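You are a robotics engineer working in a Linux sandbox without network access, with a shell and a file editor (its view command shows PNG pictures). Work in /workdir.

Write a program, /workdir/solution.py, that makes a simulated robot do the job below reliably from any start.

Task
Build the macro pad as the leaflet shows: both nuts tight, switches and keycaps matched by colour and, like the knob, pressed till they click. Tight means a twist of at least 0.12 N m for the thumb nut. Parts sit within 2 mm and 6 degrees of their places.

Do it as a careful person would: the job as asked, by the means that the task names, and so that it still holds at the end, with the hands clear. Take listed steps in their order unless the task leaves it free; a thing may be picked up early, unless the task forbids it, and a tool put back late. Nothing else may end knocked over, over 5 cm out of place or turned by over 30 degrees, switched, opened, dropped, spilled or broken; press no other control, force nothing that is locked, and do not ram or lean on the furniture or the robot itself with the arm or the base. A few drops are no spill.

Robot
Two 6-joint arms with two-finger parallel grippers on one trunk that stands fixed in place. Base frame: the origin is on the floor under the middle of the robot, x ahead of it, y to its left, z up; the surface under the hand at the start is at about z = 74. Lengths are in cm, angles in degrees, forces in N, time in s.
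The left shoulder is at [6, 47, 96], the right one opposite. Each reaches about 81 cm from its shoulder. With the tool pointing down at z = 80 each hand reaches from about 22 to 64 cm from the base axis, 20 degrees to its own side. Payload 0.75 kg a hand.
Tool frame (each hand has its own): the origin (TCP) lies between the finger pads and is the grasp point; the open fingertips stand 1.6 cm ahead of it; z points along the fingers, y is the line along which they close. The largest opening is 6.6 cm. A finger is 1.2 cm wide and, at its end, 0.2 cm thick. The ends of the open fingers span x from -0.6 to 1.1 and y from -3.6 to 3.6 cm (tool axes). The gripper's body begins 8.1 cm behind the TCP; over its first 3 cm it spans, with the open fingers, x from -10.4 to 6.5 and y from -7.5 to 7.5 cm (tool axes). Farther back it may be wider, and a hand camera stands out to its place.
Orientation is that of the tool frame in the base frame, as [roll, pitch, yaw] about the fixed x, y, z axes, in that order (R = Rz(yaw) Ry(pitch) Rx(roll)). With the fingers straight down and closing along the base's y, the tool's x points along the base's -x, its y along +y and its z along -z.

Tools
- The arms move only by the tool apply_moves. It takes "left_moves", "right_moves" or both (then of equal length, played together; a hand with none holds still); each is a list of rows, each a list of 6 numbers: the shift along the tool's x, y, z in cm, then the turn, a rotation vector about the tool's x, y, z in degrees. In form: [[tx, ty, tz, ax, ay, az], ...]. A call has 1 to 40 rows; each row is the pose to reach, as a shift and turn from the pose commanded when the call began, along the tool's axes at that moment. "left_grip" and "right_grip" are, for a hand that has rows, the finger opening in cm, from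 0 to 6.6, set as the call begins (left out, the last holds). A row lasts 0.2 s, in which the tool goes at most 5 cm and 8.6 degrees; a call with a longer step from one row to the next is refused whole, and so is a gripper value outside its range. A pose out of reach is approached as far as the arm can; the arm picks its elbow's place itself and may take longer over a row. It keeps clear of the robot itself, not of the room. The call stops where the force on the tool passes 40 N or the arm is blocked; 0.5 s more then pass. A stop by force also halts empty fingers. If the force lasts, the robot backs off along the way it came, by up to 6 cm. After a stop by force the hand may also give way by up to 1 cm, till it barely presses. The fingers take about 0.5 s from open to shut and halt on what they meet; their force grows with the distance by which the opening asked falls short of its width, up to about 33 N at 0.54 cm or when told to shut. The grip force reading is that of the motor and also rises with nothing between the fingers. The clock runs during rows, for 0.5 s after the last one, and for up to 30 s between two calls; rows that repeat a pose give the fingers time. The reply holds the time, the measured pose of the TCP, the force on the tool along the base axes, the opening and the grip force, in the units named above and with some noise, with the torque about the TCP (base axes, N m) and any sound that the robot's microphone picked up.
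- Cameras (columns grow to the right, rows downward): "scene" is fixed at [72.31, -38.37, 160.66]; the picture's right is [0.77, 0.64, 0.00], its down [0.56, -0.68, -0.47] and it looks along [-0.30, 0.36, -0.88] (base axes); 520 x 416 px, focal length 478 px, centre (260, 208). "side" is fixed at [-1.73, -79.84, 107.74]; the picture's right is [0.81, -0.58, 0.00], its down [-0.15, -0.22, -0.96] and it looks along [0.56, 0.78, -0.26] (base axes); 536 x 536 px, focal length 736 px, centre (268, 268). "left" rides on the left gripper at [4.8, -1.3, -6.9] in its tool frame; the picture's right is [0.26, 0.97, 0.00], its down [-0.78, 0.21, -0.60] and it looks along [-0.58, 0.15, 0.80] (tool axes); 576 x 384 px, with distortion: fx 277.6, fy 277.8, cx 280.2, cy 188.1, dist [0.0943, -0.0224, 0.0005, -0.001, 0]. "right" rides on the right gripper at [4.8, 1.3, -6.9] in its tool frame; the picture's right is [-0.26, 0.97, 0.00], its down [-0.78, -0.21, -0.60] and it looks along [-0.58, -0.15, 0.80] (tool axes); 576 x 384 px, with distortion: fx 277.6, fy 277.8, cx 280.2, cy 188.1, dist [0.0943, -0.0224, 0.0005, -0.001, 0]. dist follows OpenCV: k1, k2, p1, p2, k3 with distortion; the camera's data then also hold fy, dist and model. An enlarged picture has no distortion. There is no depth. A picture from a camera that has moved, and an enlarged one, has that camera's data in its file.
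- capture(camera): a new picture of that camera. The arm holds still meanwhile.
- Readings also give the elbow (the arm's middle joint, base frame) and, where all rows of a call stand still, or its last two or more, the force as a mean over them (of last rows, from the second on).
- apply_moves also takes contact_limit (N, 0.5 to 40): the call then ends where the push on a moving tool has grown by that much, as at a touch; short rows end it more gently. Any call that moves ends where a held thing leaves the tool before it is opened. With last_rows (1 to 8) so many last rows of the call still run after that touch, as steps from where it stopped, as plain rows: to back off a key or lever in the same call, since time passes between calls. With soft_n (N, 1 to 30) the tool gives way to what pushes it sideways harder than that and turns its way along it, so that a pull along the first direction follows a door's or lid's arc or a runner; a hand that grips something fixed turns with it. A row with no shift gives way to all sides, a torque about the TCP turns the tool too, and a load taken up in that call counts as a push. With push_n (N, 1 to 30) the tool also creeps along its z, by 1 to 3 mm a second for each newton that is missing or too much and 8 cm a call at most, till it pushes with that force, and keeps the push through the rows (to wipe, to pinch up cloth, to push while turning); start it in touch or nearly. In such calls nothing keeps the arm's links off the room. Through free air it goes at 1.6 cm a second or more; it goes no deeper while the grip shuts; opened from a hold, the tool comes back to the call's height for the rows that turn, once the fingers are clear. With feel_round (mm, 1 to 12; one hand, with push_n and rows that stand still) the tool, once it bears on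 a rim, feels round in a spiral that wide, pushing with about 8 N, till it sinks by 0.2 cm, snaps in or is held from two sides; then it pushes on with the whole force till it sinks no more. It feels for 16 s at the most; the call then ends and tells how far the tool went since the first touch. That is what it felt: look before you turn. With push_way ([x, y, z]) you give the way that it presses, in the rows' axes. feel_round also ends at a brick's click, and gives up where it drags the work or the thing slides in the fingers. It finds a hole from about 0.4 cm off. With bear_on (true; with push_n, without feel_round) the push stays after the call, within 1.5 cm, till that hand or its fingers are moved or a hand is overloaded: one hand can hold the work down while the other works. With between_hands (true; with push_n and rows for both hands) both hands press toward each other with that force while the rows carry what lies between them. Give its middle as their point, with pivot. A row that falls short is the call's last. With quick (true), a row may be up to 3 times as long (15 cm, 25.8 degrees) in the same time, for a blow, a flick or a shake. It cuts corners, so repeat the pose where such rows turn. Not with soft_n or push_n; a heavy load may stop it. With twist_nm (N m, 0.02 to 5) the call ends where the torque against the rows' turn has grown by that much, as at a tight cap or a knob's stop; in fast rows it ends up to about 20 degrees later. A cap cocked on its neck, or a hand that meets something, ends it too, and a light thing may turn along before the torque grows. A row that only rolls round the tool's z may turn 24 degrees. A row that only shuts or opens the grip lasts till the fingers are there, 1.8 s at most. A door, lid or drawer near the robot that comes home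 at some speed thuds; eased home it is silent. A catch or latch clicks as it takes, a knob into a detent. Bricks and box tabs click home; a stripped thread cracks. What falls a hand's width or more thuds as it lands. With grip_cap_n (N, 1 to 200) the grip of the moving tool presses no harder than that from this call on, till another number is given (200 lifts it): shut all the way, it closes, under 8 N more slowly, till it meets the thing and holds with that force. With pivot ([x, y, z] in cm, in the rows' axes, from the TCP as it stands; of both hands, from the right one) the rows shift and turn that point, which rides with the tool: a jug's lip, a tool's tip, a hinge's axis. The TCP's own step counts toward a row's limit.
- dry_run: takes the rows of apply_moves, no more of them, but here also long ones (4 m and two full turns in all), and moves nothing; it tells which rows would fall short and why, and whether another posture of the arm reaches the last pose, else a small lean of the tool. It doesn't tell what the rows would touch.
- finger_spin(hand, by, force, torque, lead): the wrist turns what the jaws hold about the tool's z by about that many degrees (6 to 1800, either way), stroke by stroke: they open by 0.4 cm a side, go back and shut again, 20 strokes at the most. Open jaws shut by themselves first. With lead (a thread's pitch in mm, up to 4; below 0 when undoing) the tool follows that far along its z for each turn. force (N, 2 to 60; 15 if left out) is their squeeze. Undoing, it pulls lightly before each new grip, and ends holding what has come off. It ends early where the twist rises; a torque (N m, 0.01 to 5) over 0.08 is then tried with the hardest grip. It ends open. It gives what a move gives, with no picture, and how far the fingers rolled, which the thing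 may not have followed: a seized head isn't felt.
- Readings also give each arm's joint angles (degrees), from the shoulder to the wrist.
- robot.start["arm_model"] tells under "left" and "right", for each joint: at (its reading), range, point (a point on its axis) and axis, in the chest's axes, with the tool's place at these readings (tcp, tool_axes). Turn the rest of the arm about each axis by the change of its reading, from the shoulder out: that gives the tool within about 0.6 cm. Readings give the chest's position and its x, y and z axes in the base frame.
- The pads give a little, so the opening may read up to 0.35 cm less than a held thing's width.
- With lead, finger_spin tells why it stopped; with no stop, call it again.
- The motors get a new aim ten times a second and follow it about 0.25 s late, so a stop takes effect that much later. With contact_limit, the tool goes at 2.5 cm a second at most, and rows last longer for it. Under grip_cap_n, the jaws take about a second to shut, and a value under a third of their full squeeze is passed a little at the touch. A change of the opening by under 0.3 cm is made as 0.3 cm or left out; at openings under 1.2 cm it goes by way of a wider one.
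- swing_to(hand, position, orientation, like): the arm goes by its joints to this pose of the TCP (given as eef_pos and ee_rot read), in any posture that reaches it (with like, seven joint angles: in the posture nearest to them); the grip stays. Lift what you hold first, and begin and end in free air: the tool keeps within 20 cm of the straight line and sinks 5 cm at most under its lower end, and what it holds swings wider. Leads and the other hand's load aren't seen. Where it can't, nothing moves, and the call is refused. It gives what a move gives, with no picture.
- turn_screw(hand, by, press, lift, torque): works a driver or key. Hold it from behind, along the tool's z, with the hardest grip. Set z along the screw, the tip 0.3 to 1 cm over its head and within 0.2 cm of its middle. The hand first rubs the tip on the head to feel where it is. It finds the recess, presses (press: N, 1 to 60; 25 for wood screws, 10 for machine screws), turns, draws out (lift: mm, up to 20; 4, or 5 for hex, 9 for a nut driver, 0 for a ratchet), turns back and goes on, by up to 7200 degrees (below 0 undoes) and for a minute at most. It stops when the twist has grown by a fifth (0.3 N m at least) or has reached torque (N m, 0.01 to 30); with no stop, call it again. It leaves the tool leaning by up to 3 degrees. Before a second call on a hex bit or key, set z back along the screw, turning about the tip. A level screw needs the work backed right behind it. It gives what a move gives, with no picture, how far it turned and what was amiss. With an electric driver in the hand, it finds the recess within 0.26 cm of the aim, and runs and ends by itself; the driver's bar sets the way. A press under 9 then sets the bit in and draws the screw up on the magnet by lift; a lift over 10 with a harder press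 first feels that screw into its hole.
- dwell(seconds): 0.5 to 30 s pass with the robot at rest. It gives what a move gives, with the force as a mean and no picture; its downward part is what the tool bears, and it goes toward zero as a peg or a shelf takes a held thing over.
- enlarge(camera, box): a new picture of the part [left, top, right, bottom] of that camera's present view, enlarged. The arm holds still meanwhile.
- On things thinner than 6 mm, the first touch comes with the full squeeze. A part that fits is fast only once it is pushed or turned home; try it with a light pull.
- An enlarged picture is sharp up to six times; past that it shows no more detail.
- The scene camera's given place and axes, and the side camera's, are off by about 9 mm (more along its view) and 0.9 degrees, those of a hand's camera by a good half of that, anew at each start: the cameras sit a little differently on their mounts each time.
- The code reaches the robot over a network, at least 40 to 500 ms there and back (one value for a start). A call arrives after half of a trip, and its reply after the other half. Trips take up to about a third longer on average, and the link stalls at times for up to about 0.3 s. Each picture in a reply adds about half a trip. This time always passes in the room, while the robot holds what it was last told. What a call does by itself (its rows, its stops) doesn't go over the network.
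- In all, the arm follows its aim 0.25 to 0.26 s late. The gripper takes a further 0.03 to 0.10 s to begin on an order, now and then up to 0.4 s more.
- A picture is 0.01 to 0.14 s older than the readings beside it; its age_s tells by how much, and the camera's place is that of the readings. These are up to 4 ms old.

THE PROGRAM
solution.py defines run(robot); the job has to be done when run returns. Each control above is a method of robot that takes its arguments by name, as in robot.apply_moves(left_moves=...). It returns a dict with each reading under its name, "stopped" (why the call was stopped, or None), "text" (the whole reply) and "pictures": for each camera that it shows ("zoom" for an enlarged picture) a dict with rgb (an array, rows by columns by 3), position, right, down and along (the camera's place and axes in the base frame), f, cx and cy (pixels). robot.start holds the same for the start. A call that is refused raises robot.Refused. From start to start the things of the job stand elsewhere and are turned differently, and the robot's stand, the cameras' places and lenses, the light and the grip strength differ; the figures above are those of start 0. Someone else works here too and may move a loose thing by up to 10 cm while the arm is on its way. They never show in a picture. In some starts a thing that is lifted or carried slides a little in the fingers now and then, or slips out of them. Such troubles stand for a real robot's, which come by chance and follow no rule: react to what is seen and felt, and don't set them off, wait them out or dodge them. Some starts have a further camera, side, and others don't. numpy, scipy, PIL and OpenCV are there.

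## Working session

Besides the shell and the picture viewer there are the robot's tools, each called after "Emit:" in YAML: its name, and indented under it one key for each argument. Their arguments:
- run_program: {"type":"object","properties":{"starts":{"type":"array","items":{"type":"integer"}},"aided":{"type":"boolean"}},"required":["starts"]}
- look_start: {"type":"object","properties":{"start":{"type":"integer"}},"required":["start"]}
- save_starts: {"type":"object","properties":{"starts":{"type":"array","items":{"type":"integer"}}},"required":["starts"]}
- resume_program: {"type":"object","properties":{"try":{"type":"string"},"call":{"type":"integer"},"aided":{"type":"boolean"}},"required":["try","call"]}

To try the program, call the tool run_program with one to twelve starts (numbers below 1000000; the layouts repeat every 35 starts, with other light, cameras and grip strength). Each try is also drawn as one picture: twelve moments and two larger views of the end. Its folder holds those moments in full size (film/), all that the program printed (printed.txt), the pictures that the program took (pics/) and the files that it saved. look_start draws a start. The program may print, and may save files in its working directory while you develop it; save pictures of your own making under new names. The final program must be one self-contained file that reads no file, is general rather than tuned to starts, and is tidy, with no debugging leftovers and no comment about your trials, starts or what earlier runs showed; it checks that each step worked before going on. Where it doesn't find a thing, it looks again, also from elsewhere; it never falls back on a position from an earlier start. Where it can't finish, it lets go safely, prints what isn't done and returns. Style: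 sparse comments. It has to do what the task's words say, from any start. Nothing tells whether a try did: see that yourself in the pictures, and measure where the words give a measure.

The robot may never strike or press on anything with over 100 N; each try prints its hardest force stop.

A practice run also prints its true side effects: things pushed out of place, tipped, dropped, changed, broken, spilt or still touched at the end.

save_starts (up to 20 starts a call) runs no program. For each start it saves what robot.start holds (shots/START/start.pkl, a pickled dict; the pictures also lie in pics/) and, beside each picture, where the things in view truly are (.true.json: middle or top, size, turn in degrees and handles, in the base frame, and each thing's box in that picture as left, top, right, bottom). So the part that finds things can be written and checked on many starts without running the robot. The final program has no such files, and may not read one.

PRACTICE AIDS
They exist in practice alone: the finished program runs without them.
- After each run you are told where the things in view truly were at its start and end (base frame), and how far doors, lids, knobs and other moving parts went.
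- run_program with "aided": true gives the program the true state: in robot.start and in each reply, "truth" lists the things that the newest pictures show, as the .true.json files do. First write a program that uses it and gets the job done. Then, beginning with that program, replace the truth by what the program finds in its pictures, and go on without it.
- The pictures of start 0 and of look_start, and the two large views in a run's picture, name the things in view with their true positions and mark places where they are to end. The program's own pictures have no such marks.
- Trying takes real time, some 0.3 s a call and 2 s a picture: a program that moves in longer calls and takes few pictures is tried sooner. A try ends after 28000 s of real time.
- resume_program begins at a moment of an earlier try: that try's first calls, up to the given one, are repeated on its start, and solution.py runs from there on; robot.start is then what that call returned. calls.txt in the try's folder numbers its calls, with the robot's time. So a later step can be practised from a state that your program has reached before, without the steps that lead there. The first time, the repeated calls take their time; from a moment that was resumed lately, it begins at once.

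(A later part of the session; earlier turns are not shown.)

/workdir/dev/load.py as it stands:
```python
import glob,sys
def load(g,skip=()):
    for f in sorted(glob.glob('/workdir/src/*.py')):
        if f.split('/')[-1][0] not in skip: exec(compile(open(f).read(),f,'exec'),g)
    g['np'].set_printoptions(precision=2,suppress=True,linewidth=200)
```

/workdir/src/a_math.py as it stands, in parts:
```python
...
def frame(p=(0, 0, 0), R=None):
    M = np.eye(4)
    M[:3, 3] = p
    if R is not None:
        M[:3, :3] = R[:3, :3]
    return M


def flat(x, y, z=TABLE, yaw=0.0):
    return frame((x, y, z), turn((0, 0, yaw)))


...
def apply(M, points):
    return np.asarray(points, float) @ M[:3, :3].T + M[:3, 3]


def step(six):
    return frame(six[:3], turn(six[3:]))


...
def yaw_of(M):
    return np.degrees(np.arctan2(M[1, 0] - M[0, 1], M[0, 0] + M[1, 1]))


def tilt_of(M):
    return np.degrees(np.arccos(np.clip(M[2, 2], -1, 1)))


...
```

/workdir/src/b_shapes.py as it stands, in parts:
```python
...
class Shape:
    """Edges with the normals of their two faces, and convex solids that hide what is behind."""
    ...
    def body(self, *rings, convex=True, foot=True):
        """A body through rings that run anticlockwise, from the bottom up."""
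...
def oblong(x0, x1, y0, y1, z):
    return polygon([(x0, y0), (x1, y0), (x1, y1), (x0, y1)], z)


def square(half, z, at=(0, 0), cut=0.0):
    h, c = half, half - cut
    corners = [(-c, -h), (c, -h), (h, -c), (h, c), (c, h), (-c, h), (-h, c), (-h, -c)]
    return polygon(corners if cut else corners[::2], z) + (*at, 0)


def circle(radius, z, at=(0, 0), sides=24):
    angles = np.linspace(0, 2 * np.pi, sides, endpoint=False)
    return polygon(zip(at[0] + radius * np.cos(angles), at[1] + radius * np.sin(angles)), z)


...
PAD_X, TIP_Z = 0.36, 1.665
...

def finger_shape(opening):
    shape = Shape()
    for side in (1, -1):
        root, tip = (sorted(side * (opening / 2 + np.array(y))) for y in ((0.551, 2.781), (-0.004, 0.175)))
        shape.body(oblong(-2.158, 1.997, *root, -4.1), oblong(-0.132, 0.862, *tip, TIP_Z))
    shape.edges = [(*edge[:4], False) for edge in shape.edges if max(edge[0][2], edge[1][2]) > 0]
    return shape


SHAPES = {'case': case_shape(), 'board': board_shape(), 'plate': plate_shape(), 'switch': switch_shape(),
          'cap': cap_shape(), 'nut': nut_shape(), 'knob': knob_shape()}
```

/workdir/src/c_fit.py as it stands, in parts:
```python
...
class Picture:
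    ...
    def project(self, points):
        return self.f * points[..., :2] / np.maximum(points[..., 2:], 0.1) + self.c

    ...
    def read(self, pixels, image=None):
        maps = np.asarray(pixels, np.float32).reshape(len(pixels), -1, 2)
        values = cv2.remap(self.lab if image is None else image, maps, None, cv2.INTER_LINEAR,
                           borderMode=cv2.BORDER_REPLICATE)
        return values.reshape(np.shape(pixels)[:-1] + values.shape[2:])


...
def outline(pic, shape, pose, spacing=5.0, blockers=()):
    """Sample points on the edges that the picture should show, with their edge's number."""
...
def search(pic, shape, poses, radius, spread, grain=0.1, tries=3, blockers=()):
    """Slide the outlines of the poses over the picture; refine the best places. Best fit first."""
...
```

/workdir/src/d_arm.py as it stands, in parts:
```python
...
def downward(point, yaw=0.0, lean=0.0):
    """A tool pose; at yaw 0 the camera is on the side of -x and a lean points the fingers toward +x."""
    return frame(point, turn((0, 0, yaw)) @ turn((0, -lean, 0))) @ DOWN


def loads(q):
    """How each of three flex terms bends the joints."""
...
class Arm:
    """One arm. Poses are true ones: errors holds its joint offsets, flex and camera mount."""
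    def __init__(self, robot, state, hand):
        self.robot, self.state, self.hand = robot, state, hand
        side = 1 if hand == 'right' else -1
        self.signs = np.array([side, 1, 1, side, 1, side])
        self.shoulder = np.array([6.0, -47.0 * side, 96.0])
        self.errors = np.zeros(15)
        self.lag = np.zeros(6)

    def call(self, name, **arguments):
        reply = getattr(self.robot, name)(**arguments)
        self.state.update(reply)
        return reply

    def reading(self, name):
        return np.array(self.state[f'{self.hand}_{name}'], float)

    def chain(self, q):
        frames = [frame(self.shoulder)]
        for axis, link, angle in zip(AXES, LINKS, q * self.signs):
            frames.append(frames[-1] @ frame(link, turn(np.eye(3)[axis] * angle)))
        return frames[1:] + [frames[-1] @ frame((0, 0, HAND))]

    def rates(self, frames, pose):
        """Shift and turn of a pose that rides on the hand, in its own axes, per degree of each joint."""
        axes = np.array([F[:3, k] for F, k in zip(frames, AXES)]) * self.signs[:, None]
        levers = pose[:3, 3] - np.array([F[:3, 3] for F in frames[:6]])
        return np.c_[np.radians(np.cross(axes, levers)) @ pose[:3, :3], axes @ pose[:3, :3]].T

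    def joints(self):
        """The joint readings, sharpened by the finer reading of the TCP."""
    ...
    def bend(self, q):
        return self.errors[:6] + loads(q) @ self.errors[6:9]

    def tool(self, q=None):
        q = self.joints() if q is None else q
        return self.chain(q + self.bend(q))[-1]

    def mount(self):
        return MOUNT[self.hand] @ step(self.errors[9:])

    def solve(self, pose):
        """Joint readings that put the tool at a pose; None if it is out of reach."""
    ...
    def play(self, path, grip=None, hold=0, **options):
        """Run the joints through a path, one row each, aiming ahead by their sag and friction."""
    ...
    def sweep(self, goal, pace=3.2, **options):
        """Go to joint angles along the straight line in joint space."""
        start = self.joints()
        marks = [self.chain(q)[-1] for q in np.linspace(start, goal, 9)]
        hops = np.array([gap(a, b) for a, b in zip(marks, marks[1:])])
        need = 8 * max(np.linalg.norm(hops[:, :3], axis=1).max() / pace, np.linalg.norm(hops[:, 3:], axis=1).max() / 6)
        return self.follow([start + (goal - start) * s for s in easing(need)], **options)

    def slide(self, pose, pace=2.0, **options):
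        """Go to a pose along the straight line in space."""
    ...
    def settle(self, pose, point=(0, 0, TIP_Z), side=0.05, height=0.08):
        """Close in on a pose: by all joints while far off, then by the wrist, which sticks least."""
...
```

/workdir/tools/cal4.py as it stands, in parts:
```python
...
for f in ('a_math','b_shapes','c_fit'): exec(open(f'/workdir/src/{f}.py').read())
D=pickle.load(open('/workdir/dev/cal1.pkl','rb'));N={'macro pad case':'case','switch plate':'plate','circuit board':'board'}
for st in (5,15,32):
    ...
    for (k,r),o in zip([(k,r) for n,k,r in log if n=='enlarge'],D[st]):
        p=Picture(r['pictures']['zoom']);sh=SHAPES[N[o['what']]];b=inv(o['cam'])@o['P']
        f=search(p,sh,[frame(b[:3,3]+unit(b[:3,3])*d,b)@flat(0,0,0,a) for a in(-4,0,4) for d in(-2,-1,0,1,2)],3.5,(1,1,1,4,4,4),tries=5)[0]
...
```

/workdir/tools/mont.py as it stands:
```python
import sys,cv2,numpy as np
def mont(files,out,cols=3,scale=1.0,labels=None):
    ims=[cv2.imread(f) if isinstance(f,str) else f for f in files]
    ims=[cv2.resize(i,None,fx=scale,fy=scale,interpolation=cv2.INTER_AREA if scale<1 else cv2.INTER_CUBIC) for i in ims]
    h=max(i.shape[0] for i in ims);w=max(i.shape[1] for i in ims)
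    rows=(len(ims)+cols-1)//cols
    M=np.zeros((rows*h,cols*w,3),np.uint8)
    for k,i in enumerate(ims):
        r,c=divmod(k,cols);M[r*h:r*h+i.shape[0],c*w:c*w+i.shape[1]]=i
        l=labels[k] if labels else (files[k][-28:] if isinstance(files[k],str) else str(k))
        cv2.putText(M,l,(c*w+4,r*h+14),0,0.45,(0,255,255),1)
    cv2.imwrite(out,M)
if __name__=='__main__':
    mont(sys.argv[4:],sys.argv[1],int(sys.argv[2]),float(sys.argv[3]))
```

```bash
cd /workdir && cat > src/e_world.py <<'E'


# ---------------------------------------------------------------- where things are, and how the arms err

RESTING = np.array([5, 5, 0.03, 0.2, 0.2, 60])
ERRORS = np.r_[[2.5] * 6, [0.5] * 3, [0.5] * 3, [0.5] * 3]
ROUND = ('nut', 'knob')
LARGE = ('case', 'board', 'plate')


class Thing:
    def __init__(self, kind, pose, colour=None, spread=RESTING):
        self.kind, self.pose, self.colour = kind, pose, colour
        self.rest, self.spread = pose, np.array(spread, float)
        self.shape = SHAPES[kind]

    def __str__(self):
        return f'{self.colour} {self.kind}' if self.colour else self.kind

    @property
    def place(self):
        return self.pose[:3, 3]


class View(Picture):
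    """An enlarged picture of a hand camera, of the given width in cm about a point."""

    def __init__(self, arm, point=None, width=None, box=None):
        if box is None:
            lens = arm.lens
            x, y, z = apply(inv(arm.tool() @ arm.mount()), point)
            square_radius = min((x * x + y * y) / z ** 2, 2)
            bulge = 1 + lens['dist'][0] * square_radius + lens['dist'][1] * square_radius ** 2
            whole = np.array(lens['rgb'].shape[1::-1])
            size = whole * np.clip(lens['f'] * width / z / whole[0], 1 / 6, 1)
            centre = lens['f'] * bulge * np.array([x, y]) / z + (lens['cx'], lens['cy'])
            corner = np.clip(centre - size / 2, 0, whole - size)
            box = np.r_[corner, corner + size]
        super().__init__(arm.call('enlarge', camera=arm.hand, box=[int(v) for v in box])['pictures']['zoom'])
        self.arm, self.q, self.opening = arm, arm.joints(), float(arm.reading('width'))
        self.blockers = [(finger_shape(self.opening, 0.06), inv(arm.mount()))]

    def camera(self):
        return self.arm.tool(self.q) @ self.arm.mount()

    def local(self, pose):
        return inv(self.camera()) @ pose

    def ground(self, pixel, height=TABLE):
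        camera = self.camera()
        ray = self.ray(pixel) @ camera[:3, :3].T
        return camera[:3, 3] + ray * (height - camera[2, 3]) / np.minimum(ray[..., 2:], -0.05)


class World:
    """Fits the arms' errors and the things' poses to all sightings at once."""

    def __init__(self, arms):
        self.arms, self.sightings = arms, []

    def note(self, view, thing, found):
        """A thing of None stands for the fingers of the hand that took the view."""
        noise = np.diag(np.square([0.025, 0.025, 0.025, 0.1, 0.1, 0.1]))
        sight = found.pose[:3, 3] @ found.pose[:3, :3]
        small = thing is not None and thing.kind not in LARGE
        noise[:3, :3] += np.outer(sight, sight) * (0.012 if small else 0.003) ** 2
        if small:
            noise[3:, 3:] += np.diag(np.square([1, 1, 500 if thing.kind in ROUND else 0.5]))
        weight = np.linalg.solve(np.eye(6) + found.info @ noise, found.info)
        self.sightings.append((view.arm, view.q, thing, found.pose, weight))

    def adjust(self, rounds=2):
        things = list({id(s[2]): s[2] for s in self.sightings if s[2] is not None}.values())
        slots = {id(thing): 30 + 6 * k for k, thing in enumerate(things)}
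        stiff = 1 / np.concatenate([ERRORS, ERRORS, *(thing.spread for thing in things)]) ** 2
        for _ in range(rounds):
            H = np.diag(stiff)
            push = stiff * np.concatenate([-arm.errors for arm in self.arms] + [gap(t.pose, t.rest) for t in things])
            for arm, q, thing, seen, weight in self.sightings:
                J, columns = np.zeros((6, 15)), 15 * self.arms.index(arm) + np.arange(15)
                due = inv(arm.mount())
                if thing is not None:
                    frames = arm.chain(q + arm.bend(q))
                    due = due @ inv(frames[-1]) @ thing.pose
                    J[:, :6] = -arm.rates(frames, thing.pose)
                    J[:, 6:9] = J[:, :6] @ loads(q)
                    J, columns = np.c_[J, np.eye(6)], np.r_[columns, slots[id(thing)] + np.arange(6)]
                back = due[:3, :3].T
                J[:3, 9:12] = J[3:, 12:15] = -back
                J[:3, 12:15] = -back @ np.radians(np.cross(np.eye(3), due[:3, 3])).T
                miss = gap(due, seen)
                weight = weight / (1 + miss @ weight @ miss / 25) ** 0.75
                H[np.ix_(columns, columns)] += J.T @ weight @ J
                push[columns] += J.T @ weight @ miss
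            change = np.linalg.solve(H, push)
            for k, arm in enumerate(self.arms):
                arm.errors = arm.errors + change[15 * k:15 * k + 15]
            for thing in things:
                thing.pose = thing.pose @ step(change[slots[id(thing)]:][:6])
E
python3 - <<'E'
s=open('/workdir/src/b_shapes.py').read()
s=s.replace('''def finger_shape(opening):
    shape = Shape()
    for side in (1, -1):
        root, tip = (sorted(side * (opening / 2 + np.array(y))) for y in ((0.551, 2.781), (-0.004, 0.175)))
        shape.body(oblong(-2.158, 1.997, *root, -4.1), oblong(-0.132, 0.862, *tip, TIP_Z))
''','''def finger_shape(opening, margin=0.0):
    shape, grow = Shape(), np.array([-margin, margin])
    for side in (1, -1):
        root, tip = (sorted(side * (opening / 2 + grow + y)) for y in ((0.551, 2.781), (-0.004, 0.175)))
        shape.body(oblong(*grow + (-2.158, 1.997), *root, -4.1), oblong(*grow + (-0.132, 0.862), *tip, TIP_Z + margin))
''')
open('/workdir/src/b_shapes.py','w').write(s)
s=open('/workdir/src/d_arm.py').read()
s=s.replace("        self.errors = np.zeros(15)\n","        self.lens = state['pictures'][hand]\n        self.errors = np.zeros(15)\n")
open('/workdir/src/d_arm.py','w').write(s)
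import pickle
d=pickle.load(open('/workdir/shots/0/start.pkl','rb'));print({k:(v if k!='rgb' else v.shape) for k,v in d['pictures']['left'].items()})
E
cat > dev/exp.py <<'E'
# helpers for aided experiments; exec'd after src
import pickle,os
NAMES={'macro pad case':'case','circuit board':'board','switch plate':'plate','thumb nut':'nut','pad switch':'switch','pad keycap':'cap'}
def truth_pose(t):
    k=NAMES[t['name']];x,y,z=t['centre']
    if k=='plate':return flat(x,y,z-0.25,t['yaw'])
    if k=='board':return flat(x,y,z-1.3,t['yaw'])@flat(0,-0.28,0)
    return flat(x,y,74,t['yaw'])
def draw(pic,items,name=None,s=1):
    im=cv2.resize(pic.rgb[...,::-1],None,fx=s,fy=s,interpolation=cv2.INTER_CUBIC)
    for shape,pose in items:
        P,_,_=outline(pic,shape,pose,6,[i for i in items if i[0] is not shape])
        for u in (pic.project(apply(pose,P))+0.5)*s-0.5: cv2.circle(im,tuple(int(x*16) for x in u),12,(0,0,255),-1,cv2.LINE_AA,4)
    if name:cv2.imwrite(name,im)
    return im
def fingers(w,arm):
    for o in (5.0,2.0):
        arm.play([arm.joints()],grip=o,hold=3)
        v=View(arm,apply(arm.tool(),(PAD_X,0,0.7)),o+3.5);v.blockers=[];sh=finger_shape(v.opening);P=inv(arm.mount())
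        if o==5: f=search(v,sh,[frame(P[:3,3]*k,P) for k in(0.85,0.9,0.95,1,1.05,1.1,1.15)],1.5,(.5,.5,.5,.6,.6,.6),0.07)[0]
        else: f=fit(v,sh,P,(.3,.3,.3,.6,.6,.6),0.2)
        w.note(v,None,f);w.adjust(3);print('fingers',round(f.score,2),arm.errors[9:])
def aim_at(arm,P,yaw,lean,d):
    R=downward((0,0,0),yaw,lean);return frame(np.array(P)-R[:3,:3]@(1.0,0,d),R)
def sight(w,arm,t,width,radius=0.6,name=None,ks=(1,),yaws=(0,),point=None):
    v=View(arm,apply(t.pose,(0,0,0.7)) if point is None else point,width);P=v.local(t.pose)
    f=search(v,t.shape,[frame(P[:3,3]*k,P)@flat(0,0,0,a) for k in ks for a in yaws],radius,(1,1,1,3,3,5),0.1 if t.kind in LARGE else 0.05)[0]
    e=gap(P,f.pose)
    if f.score>0.5:w.note(v,t,f);w.adjust(3)
    print(arm.hand[0],t,round(f.score,2),'innov',e)
    if name:draw(v,[(t.shape,f.pose)],name)
    return v,f
PARK={'left':(24,42,100),'right':(24,-42,100)}
def park(a):a.sweep(a.solve(downward(PARK[a.hand],-10 if a.hand=='left' else 10)))
def bearing(a,p):return np.degrees(np.arctan2(p[1]-a.shoulder[1],p[0]-a.shoulder[0]))
def up(a,z=84):
    T=a.tool()
    if T[2,3]<z-1:
        for dz in np.arange(z-T[2,3],0,-1):
            G=frame((0,0,dz))@T
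            if a.solve(G) is not None:return a.slide(G)
def dump(name,**k):
    rb=k['L'].robot
    for a in(k['L'],k['R']):a.robot=None
    st={x:k['L'].state.pop(x) for x in('pictures','truth') if x in k['L'].state}
    import types;m=sys.modules.setdefault('snap',types.ModuleType('snap'))
    for c in list(globals().values()):
        if isinstance(c,type) and c.__name__ in OWN:c.__module__='snap';setattr(m,c.__name__,c)
    pickle.dump(k,open(name,'wb'))
    for a in(k['L'],k['R']):a.robot=rb
    k['L'].state.update(st)
OWN=('Arm','World','Thing','Shape','View','Picture','Fit','Job')
def restore(name,robot):
    import types;m=sys.modules.setdefault('snap',types.ModuleType('snap'))
    for c in list(globals().values()):
        if isinstance(c,type) and c.__name__ in OWN:c.__module__='snap';setattr(m,c.__name__,c)
    k=pickle.load(open(name,'rb'))
    for a in(k['L'],k['R']):a.robot=robot
    k['L'].state.update(robot.start);return k
def txt(r,h='left'):
    t=r['text'];keep=[l for l in t.split('\n') if not l.startswith(('left_','right_','chest','time'))]
    return f"{r[h+'_eef_pos']} F{r[h+'_wrist_force']} w{r[h+'_width']} g{r[h+'_gripper_force']} "+' / '.join(keep)
E
cat > solution.py <<'E'
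import sys; sys.path.insert(0,'/workdir/dev')
from load import load; load(globals()); exec(open('/workdir/dev/exp.py').read())
def run(robot):
    state=dict(robot.start);L,R=Arm(robot,state,'left'),Arm(robot,state,'right');w=World([L,R])
    T=[Thing(NAMES[t['name']],truth_pose(t)) for t in robot.start['truth']];true=[t.pose for t in T]
    case,board,plate=T[:3];board.spread=np.array([5,5,2,20,20,60]);plate.spread[2]=0.1
    park(R);park(L);fingers(w,L);fingers(w,R)
    L.play([L.joints()],grip=6.6);R.play([R.joints()],grip=6.6)
    first=True
    for a,t,dy,lean,d in((L,case,0,20,14),(L,plate,0,20,14),(L,plate,70,0,10),(L,case,-60,25,10),(L,case,50,30,10),(R,case,0,35,16),(R,case,50,40,14),(R,case,-40,40,14)):
        q=a.solve(aim_at(a,t.place,bearing(a,t.place)+dy,lean,d))
        if q is None:print('no');continue
        if a is R and first:park(L);first=False
        a.sweep(q);sight(w,a,t,24,4,ks=(0.9,1,1.1),yaws=(-4,0,4))
        print('   true',gap(t.pose,true[T.index(t)]))
    print(L.errors,R.errors)
    park(R)
    dump('s.pkl',L=L,R=R,w=w,T=T)
E
```

```text
{'position': array([ 29.58,   7.74, 109.2 ]), 'right': array([-0.2509,  0.9678,  0.0214]), 'down': array([0.7855, 0.1906, 0.5888]), 'along': array([ 0.5657,  0.1646, -0.8079]), 'f': 277.6, 'cx': 280.2, 'cy': 188.1, 'fy': 277.8, 'dist': array([ 0.0943, -0.0224,  0.0005, -0.001 ,  0.    ]), 'model': 'radial', 'age_s': 0.03, 'rgb': (384, 576, 3)}
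```

Emit:
run_program:
  starts: [3]
  aided: true

```text
start 3: the program ran to its end; ended at 66 s after 26 calls; force stops 0; side effects: none; picture: runs/014_start3/film.png
truly, at the start (base frame, cm): macro pad case middle [53.6, 16.0, 75.6], turned -85.0 degrees; circuit board middle [41.7, 43.9, 76.2], turned -85.0 degrees; switch plate middle [50.5, 38.7, 75.5], turned -78.0 degrees; thumb nut middle [39.5, 7.7, 74.5], turned 111.0 degrees; thumb nut middle [47.1, 5.1, 74.5], turned -47.0 degrees; pad switch middle [42.1, -6.2, 74.8], turned 56.0 degrees; pad switch middle [38.8, 1.1, 74.8], turned -158.0 degrees; pad switch middle [33.7, -0.8, 74.8], turned -27.0 degrees; pad switch middle [37.3, -20.4, 74.8], turned -96.0 degrees; pad switch middle [38.1, 12.7, 74.8], turned -51.0 degrees; pad switch middle [51.1, -9.7, 74.8], turned -108.0 degrees; pad switch middle [46.8, -8.6, 74.8], turned -51.0 degrees; pad keycap middle [43.7, 12.0, 74.6], turned -73.0 degrees; pad keycap middle [48.0, -3.6, 74.6], turned -90.0 degrees; pad keycap middle [54.1, -1.4, 74.6], turned -5.0 degrees; pad keycap middle [45.3, -13.4, 74.6], turned -162.0 degrees
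truly, at the end (base frame, cm): macro pad case middle [53.6, 16.0, 75.6], turned -85.0 degrees; circuit board middle [41.7, 43.9, 76.2], turned -85.0 degrees; switch plate middle [50.5, 38.7, 75.5], turned -78.0 degrees; thumb nut middle [39.5, 7.7, 74.5], turned 111.0 degrees; thumb nut middle [47.1, 5.1, 74.5], turned -47.0 degrees; pad switch middle [42.1, -6.2, 74.8], turned 56.0 degrees; pad switch middle [38.8, 1.1, 74.8], turned -158.0 degrees; pad switch middle [33.7, -0.8, 74.8], turned -27.0 degrees; pad switch middle [37.3, -20.4, 74.8], turned -96.0 degrees; pad switch middle [38.1, 12.7, 74.8], turned -51.0 degrees; pad switch middle [51.1, -9.7, 74.8], turned -108.0 degrees; pad switch middle [46.8, -8.6, 74.8], turned -51.0 degrees; pad keycap middle [43.7, 12.0, 74.6], turned -73.0 degrees; pad keycap middle [48.0, -3.6, 74.6], turned -90.0 degrees; pad keycap middle [54.1, -1.4, 74.6], turned -5.0 degrees; pad keycap middle [45.3, -13.4, 74.6], turned -162.0 degrees
fingers 0.98 [ 0.14 -0.26 -0.92  0.43 -0.03  0.01]
fingers 0.95 [ 0.15 -0.25 -0.92  0.46 -0.06 -0.  ]
fingers 0.98 [-0.05  0.18  0.33 -0.09 -0.01  0.34]
fingers 0.97 [-0.06  0.17  0.33 -0.13  0.01  0.37]
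l case 0.78 innov [ 0.03 -0.    0.15 -0.67 -1.33  3.24]
   true [ 0.44 -0.16  0.    0.01  0.01 -2.  ]
l plate 0.97 innov [-0.29 -0.07 -0.16 -0.34 -0.1   1.58]
   true [ 0.1  -0.3   0.02  0.03  0.02 -1.24]
l plate 0.97 innov [-0.2   0.   -0.06  0.02  0.78  0.15]
   true [0.06 0.06 0.04 0.04 0.04 0.22]
l case 0.83 innov [ 0.06  0.02 -0.04 -0.02 -0.31  0.15]
   true [ 0.11 -0.12 -0.    0.01  0.09 -0.5 ]
l case 0.77 innov [ 0.02  0.01  0.07 -0.02 -0.11  0.01]
   true [ 0.09 -0.1  -0.    0.03  0.14 -0.47]
r case 0.75 innov [ 0.2  -0.01 -0.13 -1.18  0.98 -3.69]
   true [-0.06  0.02 -0.    0.03  0.13 -0.03]
no
no
[ 0.24  0.04 -0.1  -0.42 -0.03 -3.01  0.13 -0.02  0.08  0.14 -0.23 -0.93  0.58 -0.03  0.02] [-0.14 -0.3   0.39  0.71 -0.06 -4.02 -0.02  0.02 -0.   -0.06  0.17  0.33 -0.14  0.06  0.37]
```

```bash
cd /workdir && cat >> dev/exp.py <<'E'
TIP=frame((PAD_X,0,TIP_Z))
def tips(p,yaw,lean=0):return downward(p,yaw,lean)@inv(TIP)
def lift(T,h):return frame((0,0,h))@T
def grip(a,o,**k):return a.play([a.joints()],grip=o,**k)
E
cat > solution.py <<'E'
import sys; sys.path.insert(0,'/workdir/dev')
from load import load; load(globals()); exec(open('/workdir/dev/exp.py').read())
def run(robot):
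    k=restore('/workdir/runs/014_start3/s.pkl',robot);L,R,w,T=k['L'],k['R'],k['w'],k['T'];case,board,plate=T[:3]
    G=lambda:tips(apply(case.pose,(-6.575,0,1.15)),yaw_of(case.pose)+90)
    L.sweep(L.solve(lift(G(),6)),grip=4.5);sight(w,L,case,14,name='a.png',point=apply(case.pose,(-5,0,1)))
    L.slide(lift(G(),2.5));L.settle(lift(G(),2.5));r=L.slide(G(),pace=0.6);print(txt(r),gap(L.tool(),G()))
    r=grip(L,0,hold=2);print(txt(r));H=inv(L.tool())@case.pose
    goal=frame((-8,6,0))@case.pose@flat(0,0,0,10)
    r=L.slide(goal@inv(H),pace=0.8);print(txt(r),gap(L.tool(),goal@inv(H)))
    c2=Thing('case',flat(*(L.tool()@H)[:2,3],74,yaw_of(L.tool()@H)))
    r=grip(L,4.0,hold=1);L.slide(lift(L.tool(),6));T[0]=c2
    sight(w,L,c2,20,2,name='b.png',yaws=(-6,-3,0,3,6));print(gap(c2.pose,goal),c2.place,yaw_of(c2.pose))
    dump('s.pkl',L=L,R=R,w=w,T=T)
E
```

```text
(no output)
```

Emit:
resume_program:
  try: "014_start3"
  call: 26

```text
start 3: the program ran to its end; ended at 89 s after 11 calls; force stops 0; side effects: none; picture: runs/015_start3/film.png
truly, at the start (base frame, cm): macro pad case middle [53.6, 16.0, 75.6], turned -85.0 degrees; circuit board middle [41.7, 43.9, 76.2], turned -85.0 degrees; switch plate middle [50.5, 38.7, 75.5], turned -78.0 degrees; thumb nut middle [39.5, 7.7, 74.5], turned 111.0 degrees; thumb nut middle [47.1, 5.1, 74.5], turned -47.0 degrees; pad switch middle [42.1, -6.2, 74.8], turned 56.0 degrees; pad switch middle [38.8, 1.1, 74.8], turned -158.0 degrees; pad switch middle [33.7, -0.8, 74.8], turned -27.0 degrees; pad switch middle [37.3, -20.4, 74.8], turned -96.0 degrees; pad switch middle [38.1, 12.7, 74.8], turned -51.0 degrees; pad switch middle [51.1, -9.7, 74.8], turned -108.0 degrees; pad switch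 middle [46.8, -8.6, 74.8], turned -51.0 degrees; pad keycap middle [43.7, 12.0, 74.6], turned -73.0 degrees; pad keycap middle [48.0, -3.6, 74.6], turned -90.0 degrees; pad keycap middle [54.1, -1.4, 74.6], turned -5.0 degrees; pad keycap middle [45.3, -13.4, 74.6], turned -162.0 degrees
truly, at the end (base frame, cm): macro pad case middle [46.4, 21.6, 75.6], turned -75.0 degrees; circuit board middle [41.7, 43.9, 76.2], turned -85.0 degrees; switch plate middle [50.5, 38.7, 75.5], turned -78.0 degrees; thumb nut middle [39.5, 7.7, 74.5], turned 111.0 degrees; thumb nut middle [47.1, 5.1, 74.5], turned -47.0 degrees; pad switch middle [42.1, -6.2, 74.8], turned 56.0 degrees; pad switch middle [38.8, 1.1, 74.8], turned -158.0 degrees; pad switch middle [33.7, -0.8, 74.8], turned -27.0 degrees; pad switch middle [37.3, -20.4, 74.8], turned -96.0 degrees; pad switch middle [38.1, 12.7, 74.8], turned -51.0 degrees; pad switch middle [51.1, -9.7, 74.8], turned -108.0 degrees; pad switch middle [46.8, -8.6, 74.8], turned -51.0 degrees; pad keycap middle [43.7, 12.0, 74.6], turned -73.0 degrees; pad keycap middle [48.0, -3.6, 74.6], turned -90.0 degrees; pad keycap middle [54.1, -1.4, 74.6], turned -5.0 degrees; pad keycap middle [45.3, -13.4, 74.6], turned -162.0 degrees
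l case 0.74 innov [-0.   -0.07  0.01 -0.49  0.05 -0.15]
[53.32, 22.58, 76.86] F[-0.6, 0.2, 5.5] w4.46 g0.0 left joints allow a turn about the tool's z of: [210.0, -140.0] [-0.06  0.02 -0.09  0.11 -0.12 -0.07]
[53.33, 22.6, 76.86] F[2.1, -1.3, 0.5] w2.43 g23.0 left joints allow a turn about the tool's z of: [210.0, -140.0]
[44.43, 27.94, 76.84] F[7.6, -5.6, 0.3] w2.43 g22.4 left joints allow a turn about the tool's z of: [220.0, -130.0] [ 0.12  0.55  0.03 -0.74  0.33 -0.18]
l case 0.75 innov [-0.06  0.52  0.05 -0.19 -0.23  0.11]
[-0.51 -0.65 -0.   -0.07 -0.1   0.04] [46.33 21.56 74.  ] -74.8994910866703
```

```bash
cd /workdir && cat >> dev/exp.py <<'E'
def inhand(a,kind,H,width,spread=(.3,.05,.15,2,5,2),name=None,reach=0.25):
    v=View(a,apply(a.tool()@H,(0,0,0.5)),width);P=inv(a.mount())@H
    f=fit(v,SHAPES[kind],P,spread,reach);print('inhand',round(f.score,2),f.count,gap(P,f.pose))
    if name:draw(v,[(SHAPES[kind],f.pose)],name)
    return a.mount()@f.pose,v
def relook(w,a,t,v,held,name=None,reach=0.25):
    P=v.local(t.pose);f=fit(v,t.shape,P,(.3,.3,.3,1,1,2),reach,held);print('relook',round(f.score,2),f.count,gap(P,f.pose))
    if f.score>0.5:w.note(v,t,f);w.adjust()
    if name:draw(v,[(t.shape,f.pose)]+held,name)
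E
cat > solution.py <<'E'
import sys; sys.path.insert(0,'/workdir/dev')
from load import load; load(globals()); exec(open('/workdir/dev/exp.py').read())
def run(robot):
    k=restore('/workdir/runs/015_start3/s.pkl',robot);L,R,w,T=k['L'],k['R'],k['w'],k['T'];case,board,plate=T[:3]
    for t,z,tip,n in((board,FLOOR,0.1,'b'),(plate,RIM,-0.1,'p')):
        H0=inv(tips((0,0,tip),90))
        G=lambda:t.pose@inv(H0)
        up(L,86);L.sweep(L.solve(lift(G(),7)),grip=6.6);sight(w,L,t,20,1.5,name=n+'1.png',ks=(0.9,1,1.1));print(tilt_of(t.pose),t.place)
        L.slide(G()@frame((0,0,-2.5)));L.settle(G()@frame((0,0,-2.5)));r=L.slide(G(),pace=0.6);print(txt(r),gap(L.tool(),G()))
        r=grip(L,0,hold=2);print(txt(r));H=inv(L.tool())@t.pose
        L.slide(lift(L.tool(),6))
        D=lambda:case.pose@frame((0,0,z))@inv(H)
        L.sweep(L.solve(lift(D(),5)));H,v=inhand(L,t.kind,H,22,name=n+'2.png');relook(w,L,case,v,[(t.shape,inv(L.mount())@H)],n+'3.png')
        h=1.0 if t is board else 2.0
        L.slide(lift(D(),h));print(L.settle(lift(D(),h)))
        r=L.slide(lift(D(),-0.3),pace=0.2,contact_limit=6);print(txt(r),gap(D(),L.tool()))
        H,v=inhand(L,t.kind,H,22,name=n+'4.png');print('seat',gap(case.pose@frame((0,0,z)),L.tool()@H))
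        r=grip(L,6.4,hold=1);L.slide(lift(L.tool(),6))
        t2=Thing(t.kind,case.pose@frame((0,0,z)),spread=(1,1,1,5,5,5));sight(w,L,t2,20,0.3,name=n+'5.png')
    dump('s.pkl',L=L,R=R,w=w,T=T)
E
tail -3 runs/015_start3/calls.txt | cut -c1-150
```

```text
35 86.0 s apply_moves
36 88.3 s apply_moves
37 88.7 s enlarge
```

Emit:
resume_program:
  try: "015_start3"
  call: 37

```text
start 3: the program ran to its end; ended at 168 s after 46 calls; force stops 0; side effects: none; picture: runs/016_start3/film.png
truly, at the start (base frame, cm): macro pad case middle [53.6, 16.0, 75.6], turned -85.0 degrees; circuit board middle [41.7, 43.9, 76.2], turned -85.0 degrees; switch plate middle [50.5, 38.7, 75.5], turned -78.0 degrees; thumb nut middle [39.5, 7.7, 74.5], turned 111.0 degrees; thumb nut middle [47.1, 5.1, 74.5], turned -47.0 degrees; pad switch middle [42.1, -6.2, 74.8], turned 56.0 degrees; pad switch middle [38.8, 1.1, 74.8], turned -158.0 degrees; pad switch middle [33.7, -0.8, 74.8], turned -27.0 degrees; pad switch middle [37.3, -20.4, 74.8], turned -96.0 degrees; pad switch middle [38.1, 12.7, 74.8], turned -51.0 degrees; pad switch middle [51.1, -9.7, 74.8], turned -108.0 degrees; pad switch middle [46.8, -8.6, 74.8], turned -51.0 degrees; pad keycap middle [43.7, 12.0, 74.6], turned -73.0 degrees; pad keycap middle [48.0, -3.6, 74.6], turned -90.0 degrees; pad keycap middle [54.1, -1.4, 74.6], turned -5.0 degrees; pad keycap middle [45.3, -13.4, 74.6], turned -162.0 degrees
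truly, at the end (base frame, cm): macro pad case middle [46.4, 21.5, 75.6], turned -75.0 degrees; circuit board middle [41.5, 47.3, 75.6], turned -83.0 degrees; switch plate middle [51.2, 37.0, 75.5], turned -78.0 degrees; thumb nut middle [39.5, 7.7, 74.5], turned 111.0 degrees; thumb nut middle [47.1, 5.1, 74.5], turned -47.0 degrees; pad switch middle [42.1, -6.2, 74.8], turned 56.0 degrees; pad switch middle [38.8, 1.1, 74.8], turned -158.0 degrees; pad switch middle [33.7, -0.8, 74.8], turned -27.0 degrees; pad switch middle [37.3, -20.4, 74.8], turned -96.0 degrees; pad switch middle [38.1, 12.7, 74.8], turned -51.0 degrees; pad switch middle [51.1, -9.7, 74.8], turned -108.0 degrees; pad switch middle [46.8, -8.6, 74.8], turned -51.0 degrees; pad keycap middle [43.7, 12.0, 74.6], turned -73.0 degrees; pad keycap middle [48.0, -3.6, 74.6], turned -90.0 degrees; pad keycap middle [54.1, -1.4, 74.6], turned -5.0 degrees; pad keycap middle [45.3, -13.4, 74.6], turned -162.0 degrees
l board 0.57 innov [ 0.22  0.05 -0.03  3.09 -5.82  0.75]
6.5851210079996925 [41.49 43.66 74.87]
[41.72, 43.87, 77.2] F[-3.9, 1.4, 15.9] w6.59 g0.1 left joints allow a turn about the tool's z of: [170.0, -170.0] [ 0.    0.13  0.44 -0.13 -0.01 -0.17]
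[41.76, 43.77, 77.17] F[-2.0, 0.5, 1.3] w0.0 g18.3 left joints allow a turn about the tool's z of: [170.0, -170.0]
inhand 0.13 329 [ 0.05 -0.02 -0.06 -0.78 -1.7  -1.8 ]
relook 0.67 327 [ 0.03  0.06  0.05  1.92  0.47 -0.21]
[-0.01  0.05 -0.06 -0.19 -0.21  0.14]
[46.64, 21.73, 76.88] F[-1.9, 1.7, 1.2] w0.0 g17.8 left joints allow a turn about the tool's z of: [230.0, -120.0] [ 0.11  0.21  0.5  -0.33  0.1  -0.12]
inhand 0.21 320 [ 0.09  0.09  0.02 -2.36 -2.17 -0.59]
seat [-0.15 -0.02 -0.47 -2.46 -1.85 -0.45]
l board 0.3 innov [ 0.2   0.03 -0.    3.11 -0.86  0.16]
l plate 0.87 innov [-0.01  0.04 -0.06  0.15  0.05 -0.07]
0.08378544383620226 [50.52 38.52 75.17]
[50.76, 38.72, 77.38] F[-6.4, 2.0, 12.8] w6.38 g0.0 left joints allow a turn about the tool's z of: [200.0, -150.0] [-0.09 -0.01  0.52  0.08 -0.2  -0.03]
[50.98, 38.74, 77.42] F[-0.9, -0.9, 1.8] w0.0 g17.9 left joints allow a turn about the tool's z of: [200.0, -150.0]
inhand 0.12 562 [ 0.13  0.03  0.01  1.21 -0.06 -0.92]
relook 0.74 261 [ 0.14  0.07  0.16  2.59  0.12 -0.04]
[-0.06  0.04  0.05 -0.09 -0.25 -0.  ]
[46.92, 21.76, 77.55] F[0.2, -0.3, 1.6] w0.0 g18.3 left joints allow a turn about the tool's z of: [220.0, -120.0] [-0.05 -0.14  0.29  0.21  0.03  0.01]
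inhand 0.23 562 [-0.02  0.03  0.3  -1.54 -0.35 -0.66]
seat [ 0.12  0.08  0.01 -1.56 -0.56 -0.67]
l plate 0.26 innov [ 0.29  0.11  0.2  -0.36  2.64  0.61]
```

```bash
cd /workdir && r=runs/016_start3; python3 tools/mont.py view/m1.png 2 1.0 $r/b1.png $r/p1.png; head -c 1500 $r/printed.txt | head -3; ls $r $r/film
```

```text
l board 0.57 innov [ 0.22  0.05 -0.03  3.09 -5.82  0.75]
6.5851210079996925 [41.49 43.66 74.87]
[41.72, 43.87, 77.2] F[-3.9, 1.4, 15.9] w6.59 g0.1 left joints allow a turn about the tool's z of: [170.0, -170.0] [ 0.    0.13  0.44 -0.13 -0.01 -0.17]
runs/016_start3:
b1.png
b2.png
b3.png
b4.png
b5.png
calls.txt
film
film.png
p1.png
p2.png
p3.png
p4.png
p5.png
pics
printed.txt
s.pkl
solution.py

runs/016_start3/film:
00_60s.png
01_66s.png
02_76s.png
03_85s.png
04_97s.png
05_103s.png
06_117s.png
07_125s.png
08_142s.png
09_150s.png
10_168s.png
11_168s.png
```

View /workdir/view/m1.png

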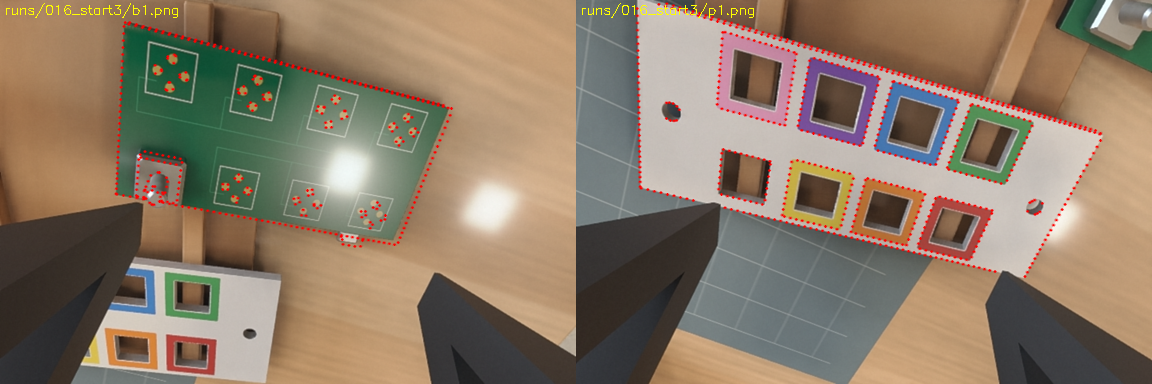

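```bash
cd /workdir && sed -i 's/H0=inv(tips((0,0,tip),90))/H0=inv(tips((0,0,tip),0))/' solution.py
```

```text
(no output)
```

Emit:
resume_program:
  try: "015_start3"
  call: 37

```text
start 3: the program ran to its end; ended at 167 s after 44 calls; force stops 0; side effects: none; picture: runs/017_start3/film.png
truly, at the start (base frame, cm): macro pad case middle [53.6, 16.0, 75.6], turned -85.0 degrees; circuit board middle [41.7, 43.9, 76.2], turned -85.0 degrees; switch plate middle [50.5, 38.7, 75.5], turned -78.0 degrees; thumb nut middle [39.5, 7.7, 74.5], turned 111.0 degrees; thumb nut middle [47.1, 5.1, 74.5], turned -47.0 degrees; pad switch middle [42.1, -6.2, 74.8], turned 56.0 degrees; pad switch middle [38.8, 1.1, 74.8], turned -158.0 degrees; pad switch middle [33.7, -0.8, 74.8], turned -27.0 degrees; pad switch middle [37.3, -20.4, 74.8], turned -96.0 degrees; pad switch middle [38.1, 12.7, 74.8], turned -51.0 degrees; pad switch middle [51.1, -9.7, 74.8], turned -108.0 degrees; pad switch middle [46.8, -8.6, 74.8], turned -51.0 degrees; pad keycap middle [43.7, 12.0, 74.6], turned -73.0 degrees; pad keycap middle [48.0, -3.6, 74.6], turned -90.0 degrees; pad keycap middle [54.1, -1.4, 74.6], turned -5.0 degrees; pad keycap middle [45.3, -13.4, 74.6], turned -162.0 degrees
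truly, at the end (base frame, cm): macro pad case middle [46.3, 21.6, 75.6], turned -75.0 degrees; circuit board middle [49.1, 34.2, 77.1], turned -81.0 degrees; switch plate middle [53.7, 39.1, 75.5], turned -80.0 degrees; thumb nut middle [39.5, 7.7, 74.5], turned 111.0 degrees; thumb nut middle [47.1, 5.1, 74.5], turned -47.0 degrees; pad switch middle [42.1, -6.2, 74.8], turned 56.0 degrees; pad switch middle [38.8, 1.1, 74.8], turned -158.0 degrees; pad switch middle [33.7, -0.8, 74.8], turned -27.0 degrees; pad switch middle [37.3, -20.4, 74.8], turned -96.0 degrees; pad switch middle [38.1, 12.7, 74.8], turned -51.0 degrees; pad switch middle [51.1, -9.7, 74.8], turned -108.0 degrees; pad switch middle [46.8, -8.6, 74.8], turned -51.0 degrees; pad keycap middle [43.7, 12.0, 74.6], turned -73.0 degrees; pad keycap middle [48.0, -3.6, 74.6], turned -90.0 degrees; pad keycap middle [54.1, -1.4, 74.6], turned -5.0 degrees; pad keycap middle [45.3, -13.4, 74.6], turned -162.0 degrees
l board 0.89 innov [ 0.26  0.05 -0.11  1.03 -8.95  0.17]
9.001008184862537 [41.5  43.62 74.79]
[41.44, 43.59, 76.63] F[-0.5, 0.1, 0.8] w6.59 g0.0 left joints allow a turn about the tool's z of: [80.0, -270.0] [ 0.02  0.05 -0.08 -0.1   0.14 -0.47]
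[41.41, 43.62, 76.6] F[-0.4, 0.8, -0.3] w5.13 g22.5 left joints allow a turn about the tool's z of: [80.0, -270.0]
inhand 0.18 180 [-0.06  0.01 -0.02 -0.84  0.43 -0.05]
relook 0.76 87 [ 0.05  0.05  0.02  0.11  0.24 -0.03]
[-0.08  0.07 -0.05 -0.21  0.75  0.16]
[46.4, 21.33, 76.86] F[0.8, -1.7, 1.0] w0.0 g12.4 left joints allow a turn about the tool's z of: [130.0, -210.0] / stopped in row 9 (left hand): the force on the tool changed by as much as was asked; the commanded pose now lies on the row's line, as far along as the tool got [ 0.08  0.03 -0.03  0.07 -0.14 -0.38]
inhand 0.26 177 [-0.01 -0.07  0.1  -0.16  2.88  0.64]
seat [-0.09 -0.05  0.13 -0.24  2.74  1.02]
l board 0.32 innov [-0.1  -0.09  0.46  0.37  1.01  0.26]
l plate 0.98 innov [-0.06  0.06 -0.05 -0.03 -0.06  0.02]
0.08539389781439685 [50.6  38.55 75.14]
[50.92, 38.28, 77.72] F[-2.4, 0.9, 17.7] w6.5 g2.0 left joints allow a turn about the tool's z of: [110.0, -240.0] [ 0.11 -0.31  0.87  0.26  0.4  -0.05]
[51.18, 38.09, 77.72] F[0.4, -1.1, 4.9] w0.0 g17.4 left joints allow a turn about the tool's z of: [110.0, -240.0]
inhand 0.1 306 [ 0.12  0.02  0.02  0.18  2.55 -0.16]
relook 0.0 0 [0. 0. 0. 0. 0. 0.]
[ 0.01  0.   -0.05 -0.23 -0.13 -0.01]
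[46.98, 21.36, 77.91] F[0.9, -0.1, 1.3] w0.0 g17.1 left joints allow a turn about the tool's z of: [130.0, -210.0] [ 0.07 -0.02  0.29 -0.06  0.08  0.02]
inhand 0.16 303 [ 0.15  0.02  0.01  0.71 -3.99  0.67]
seat [ 0.09  0.   -0.28  0.77 -3.91  0.65]
l plate 0.29 innov [ 0.03  0.25 -0.01 -0.43  0.22  0.08]
```

```bash
cd /workdir && r=runs/017_start3; python3 tools/mont.py view/m1.png 3 0.66 $r/b1.png $r/b2.png $r/p1.png $r/film/0[2-4]*; grep -n -i -E "fell|thud|sound|left the|slip" $r/printed.txt $r/calls.txt | head
```

```text
(no output)
```

View /workdir/view/m1.png

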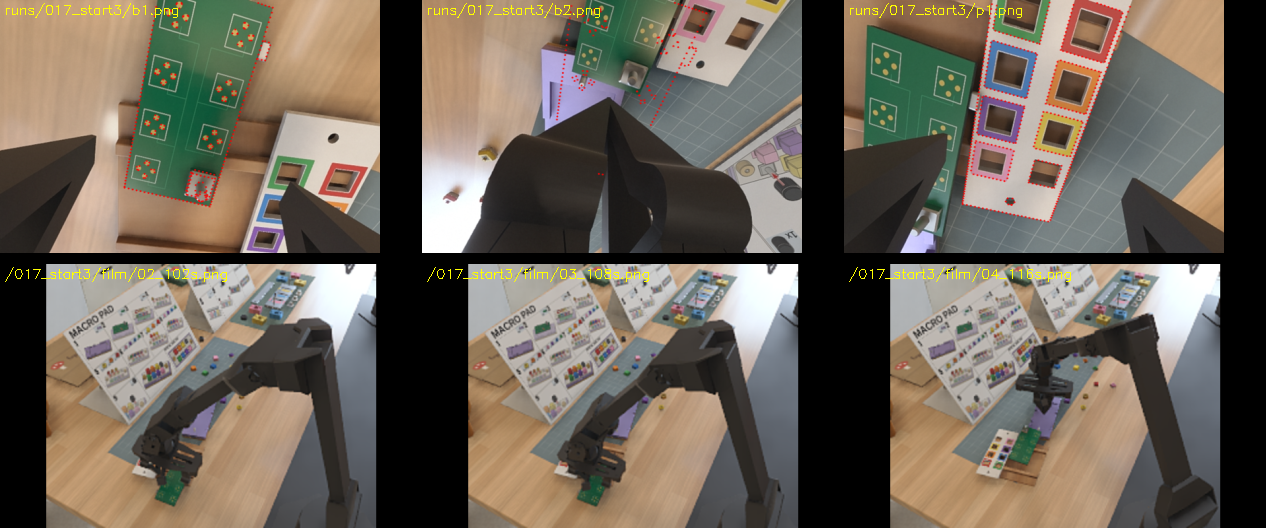

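```bash
cd /workdir && cat >> dev/exp.py <<'E'
_call=Arm.call
NCALL=[0]
def call(s,name,**k):
    r=_call(s,name,**k);NCALL[0]+=1
    a={x:(y if not x.endswith('_moves') else f'{len(y)} rows {np.array(y[-1])}') for x,y in k.items()}
    t=txt({**s.state,**r},s.hand) if name!='enlarge' else ''
    t=' / '.join(x for x in t.split(' / ') if 'joints allow' not in x or x.startswith('['))
    import re;t=re.sub(r"(left|right) joints allow a turn about the tool's z of: \[.*?\]",'',t)
    open('log.txt','a').write(f"{NCALL[0]} {s.state['time']:.0f}s {s.hand[0]} {name} {a} -> {t}\n")
    if r.get('stopped'):print('  STOP',NCALL[0],r['stopped'][:110])
    return r
Arm.call=call
_txt=txt
def txt(r,h='left'):
    import re;return re.sub(r"(left|right) joints allow a turn about the tool's z of: \[.*?\]",'',_txt(r,h))
E
python3 - <<'E'
s=open('/workdir/solution.py').read()
s=s.replace("((board,FLOOR,0.1,'b'),(plate,RIM,-0.1,'p'))","((board,FLOOR,0.05,'b'),(plate,RIM,-0.1,'p'))")
s=s.replace("        L.slide(lift(L.tool(),6))\n        D=","        L.slide(lift(L.tool(),3));inhand(L,t.kind,H,22,name=n+'0.png');L.slide(lift(L.tool(),3))\n        D=")
s=s.replace("L.sweep(L.solve(lift(D(),5)));","r=L.sweep(L.solve(lift(D(),5)))\n        if r['stopped']:return\n        ")
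open('/workdir/solution.py','w').write(s)
E
```

```text
(no output)
```

Emit:
resume_program:
  try: "015_start3"
  call: 37

```text
start 3: the program ran to its end; ended at 168 s after 46 calls; force stops 0; side effects: none; picture: runs/018_start3/film.png
truly, at the start (base frame, cm): macro pad case middle [53.6, 16.0, 75.6], turned -85.0 degrees; circuit board middle [41.7, 43.9, 76.2], turned -85.0 degrees; switch plate middle [50.5, 38.7, 75.5], turned -78.0 degrees; thumb nut middle [39.5, 7.7, 74.5], turned 111.0 degrees; thumb nut middle [47.1, 5.1, 74.5], turned -47.0 degrees; pad switch middle [42.1, -6.2, 74.8], turned 56.0 degrees; pad switch middle [38.8, 1.1, 74.8], turned -158.0 degrees; pad switch middle [33.7, -0.8, 74.8], turned -27.0 degrees; pad switch middle [37.3, -20.4, 74.8], turned -96.0 degrees; pad switch middle [38.1, 12.7, 74.8], turned -51.0 degrees; pad switch middle [51.1, -9.7, 74.8], turned -108.0 degrees; pad switch middle [46.8, -8.6, 74.8], turned -51.0 degrees; pad keycap middle [43.7, 12.0, 74.6], turned -73.0 degrees; pad keycap middle [48.0, -3.6, 74.6], turned -90.0 degrees; pad keycap middle [54.1, -1.4, 74.6], turned -5.0 degrees; pad keycap middle [45.3, -13.4, 74.6], turned -162.0 degrees
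truly, at the end (base frame, cm): macro pad case middle [46.4, 21.6, 75.6], turned -75.0 degrees; circuit board middle [46.6, 21.7, 76.5], turned -75.0 degrees; switch plate middle [46.4, 21.7, 76.0], turned -75.0 degrees; thumb nut middle [39.5, 7.7, 74.5], turned 111.0 degrees; thumb nut middle [47.1, 5.1, 74.5], turned -47.0 degrees; pad switch middle [42.1, -6.2, 74.8], turned 56.0 degrees; pad switch middle [38.8, 1.1, 74.8], turned -158.0 degrees; pad switch middle [33.7, -0.8, 74.8], turned -27.0 degrees; pad switch middle [37.3, -20.4, 74.8], turned -96.0 degrees; pad switch middle [38.1, 12.7, 74.8], turned -51.0 degrees; pad switch middle [51.1, -9.7, 74.8], turned -108.0 degrees; pad switch middle [46.8, -8.6, 74.8], turned -51.0 degrees; pad keycap middle [43.7, 12.0, 74.6], turned -73.0 degrees; pad keycap middle [48.0, -3.6, 74.6], turned -90.0 degrees; pad keycap middle [54.1, -1.4, 74.6], turned -5.0 degrees; pad keycap middle [45.3, -13.4, 74.6], turned -162.0 degrees
l board 0.89 innov [ 0.25  0.05 -0.11  1.05 -8.95  0.17]
9.008610155773837 [41.49 43.63 74.79]
[41.48, 43.54, 76.62] F[0.3, 0.1, 1.7] w6.59 g0.1  [ 0.07  0.01 -0.05 -0.03  0.08 -0.16]
[41.46, 43.53, 76.6] F[-0.7, 0.6, -0.3] w5.13 g22.9 
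inhand 0.85 338 [ 0.01 -0.02 -0.03 -0.06 -0.48  0.01]
inhand 0.86 338 [ 0.   -0.02 -0.03 -0.2  -0.29  0.01]
relook 0.0 0 [0. 0. 0. 0. 0. 0.]
[ 0.06 -0.02  0.01  0.02  0.04  0.07]
  STOP 21 stopped in row 7 (left hand): the force on the tool changed by as much as was asked; the commanded pose now li
[46.46, 21.24, 77.4] F[-0.9, 1.4, 0.5] w5.13 g22.9  / stopped in row 7 (left hand): the force on the tool changed by as much as was asked; the commanded pose now lies on the row's line, as far along as the tool got [-0.   -0.01 -0.58 -0.06  0.   -0.1 ]
inhand 0.83 333 [-0.01 -0.01  0.02 -0.07  0.26 -0.04]
seat [ 0.   -0.02  0.6  -0.01  0.26  0.05]
l board 0.83 innov [ 0.06 -0.02  0.14 -0.05 -0.22  0.17]
l plate 0.98 innov [-0.04  0.08 -0.04 -0.03 -0.05  0.04]
0.08560625433060573 [50.55 38.56 75.15]
[50.57, 38.29, 76.78] F[-0.4, -0.1, 1.9] w6.42 g0.1  [ 0.02  0.04 -0.07  0.12 -0.04  0.03]
[50.51, 38.27, 76.76] F[-1.3, 0.0, 0.1] w5.74 g23.1 
inhand 0.95 537 [-0.03 -0.11 -0.03 -0.19 -0.09 -0.01]
inhand 0.94 538 [-0.03 -0.11 -0.03 -0.19 -0.07  0.  ]
relook 0.0 0 [0. 0. 0. 0. 0. 0.]
[-0.03 -0.01  0.06 -0.38 -0.4  -0.09]
  STOP 42 stopped in row 14 (left hand): the force on the tool changed by as much as was asked; the commanded pose now l
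[46.48, 21.28, 77.31] F[-1.9, 2.0, 1.3] w5.74 g23.4  / stopped in row 14 (left hand): the force on the tool changed by as much as was asked; the commanded pose now lies on the row's line, as far along as the tool got [ 0.01  0.01 -0.05  0.12  0.15 -0.08]
inhand 0.96 539 [ 0.    0.   -0.   -0.   -0.31  0.04]
seat [-0.02  0.    0.06 -0.12 -0.15  0.12]
l plate 0.96 innov [-0.    0.01  0.04  0.03 -0.23  0.11]
```

```bash
cd /workdir && r=runs/018_start3; python3 tools/mont.py view/m1.png 2 1.0 $r/b4.png $r/b5.png $r/p4.png $r/p5.png
```

```text
(no output)
```

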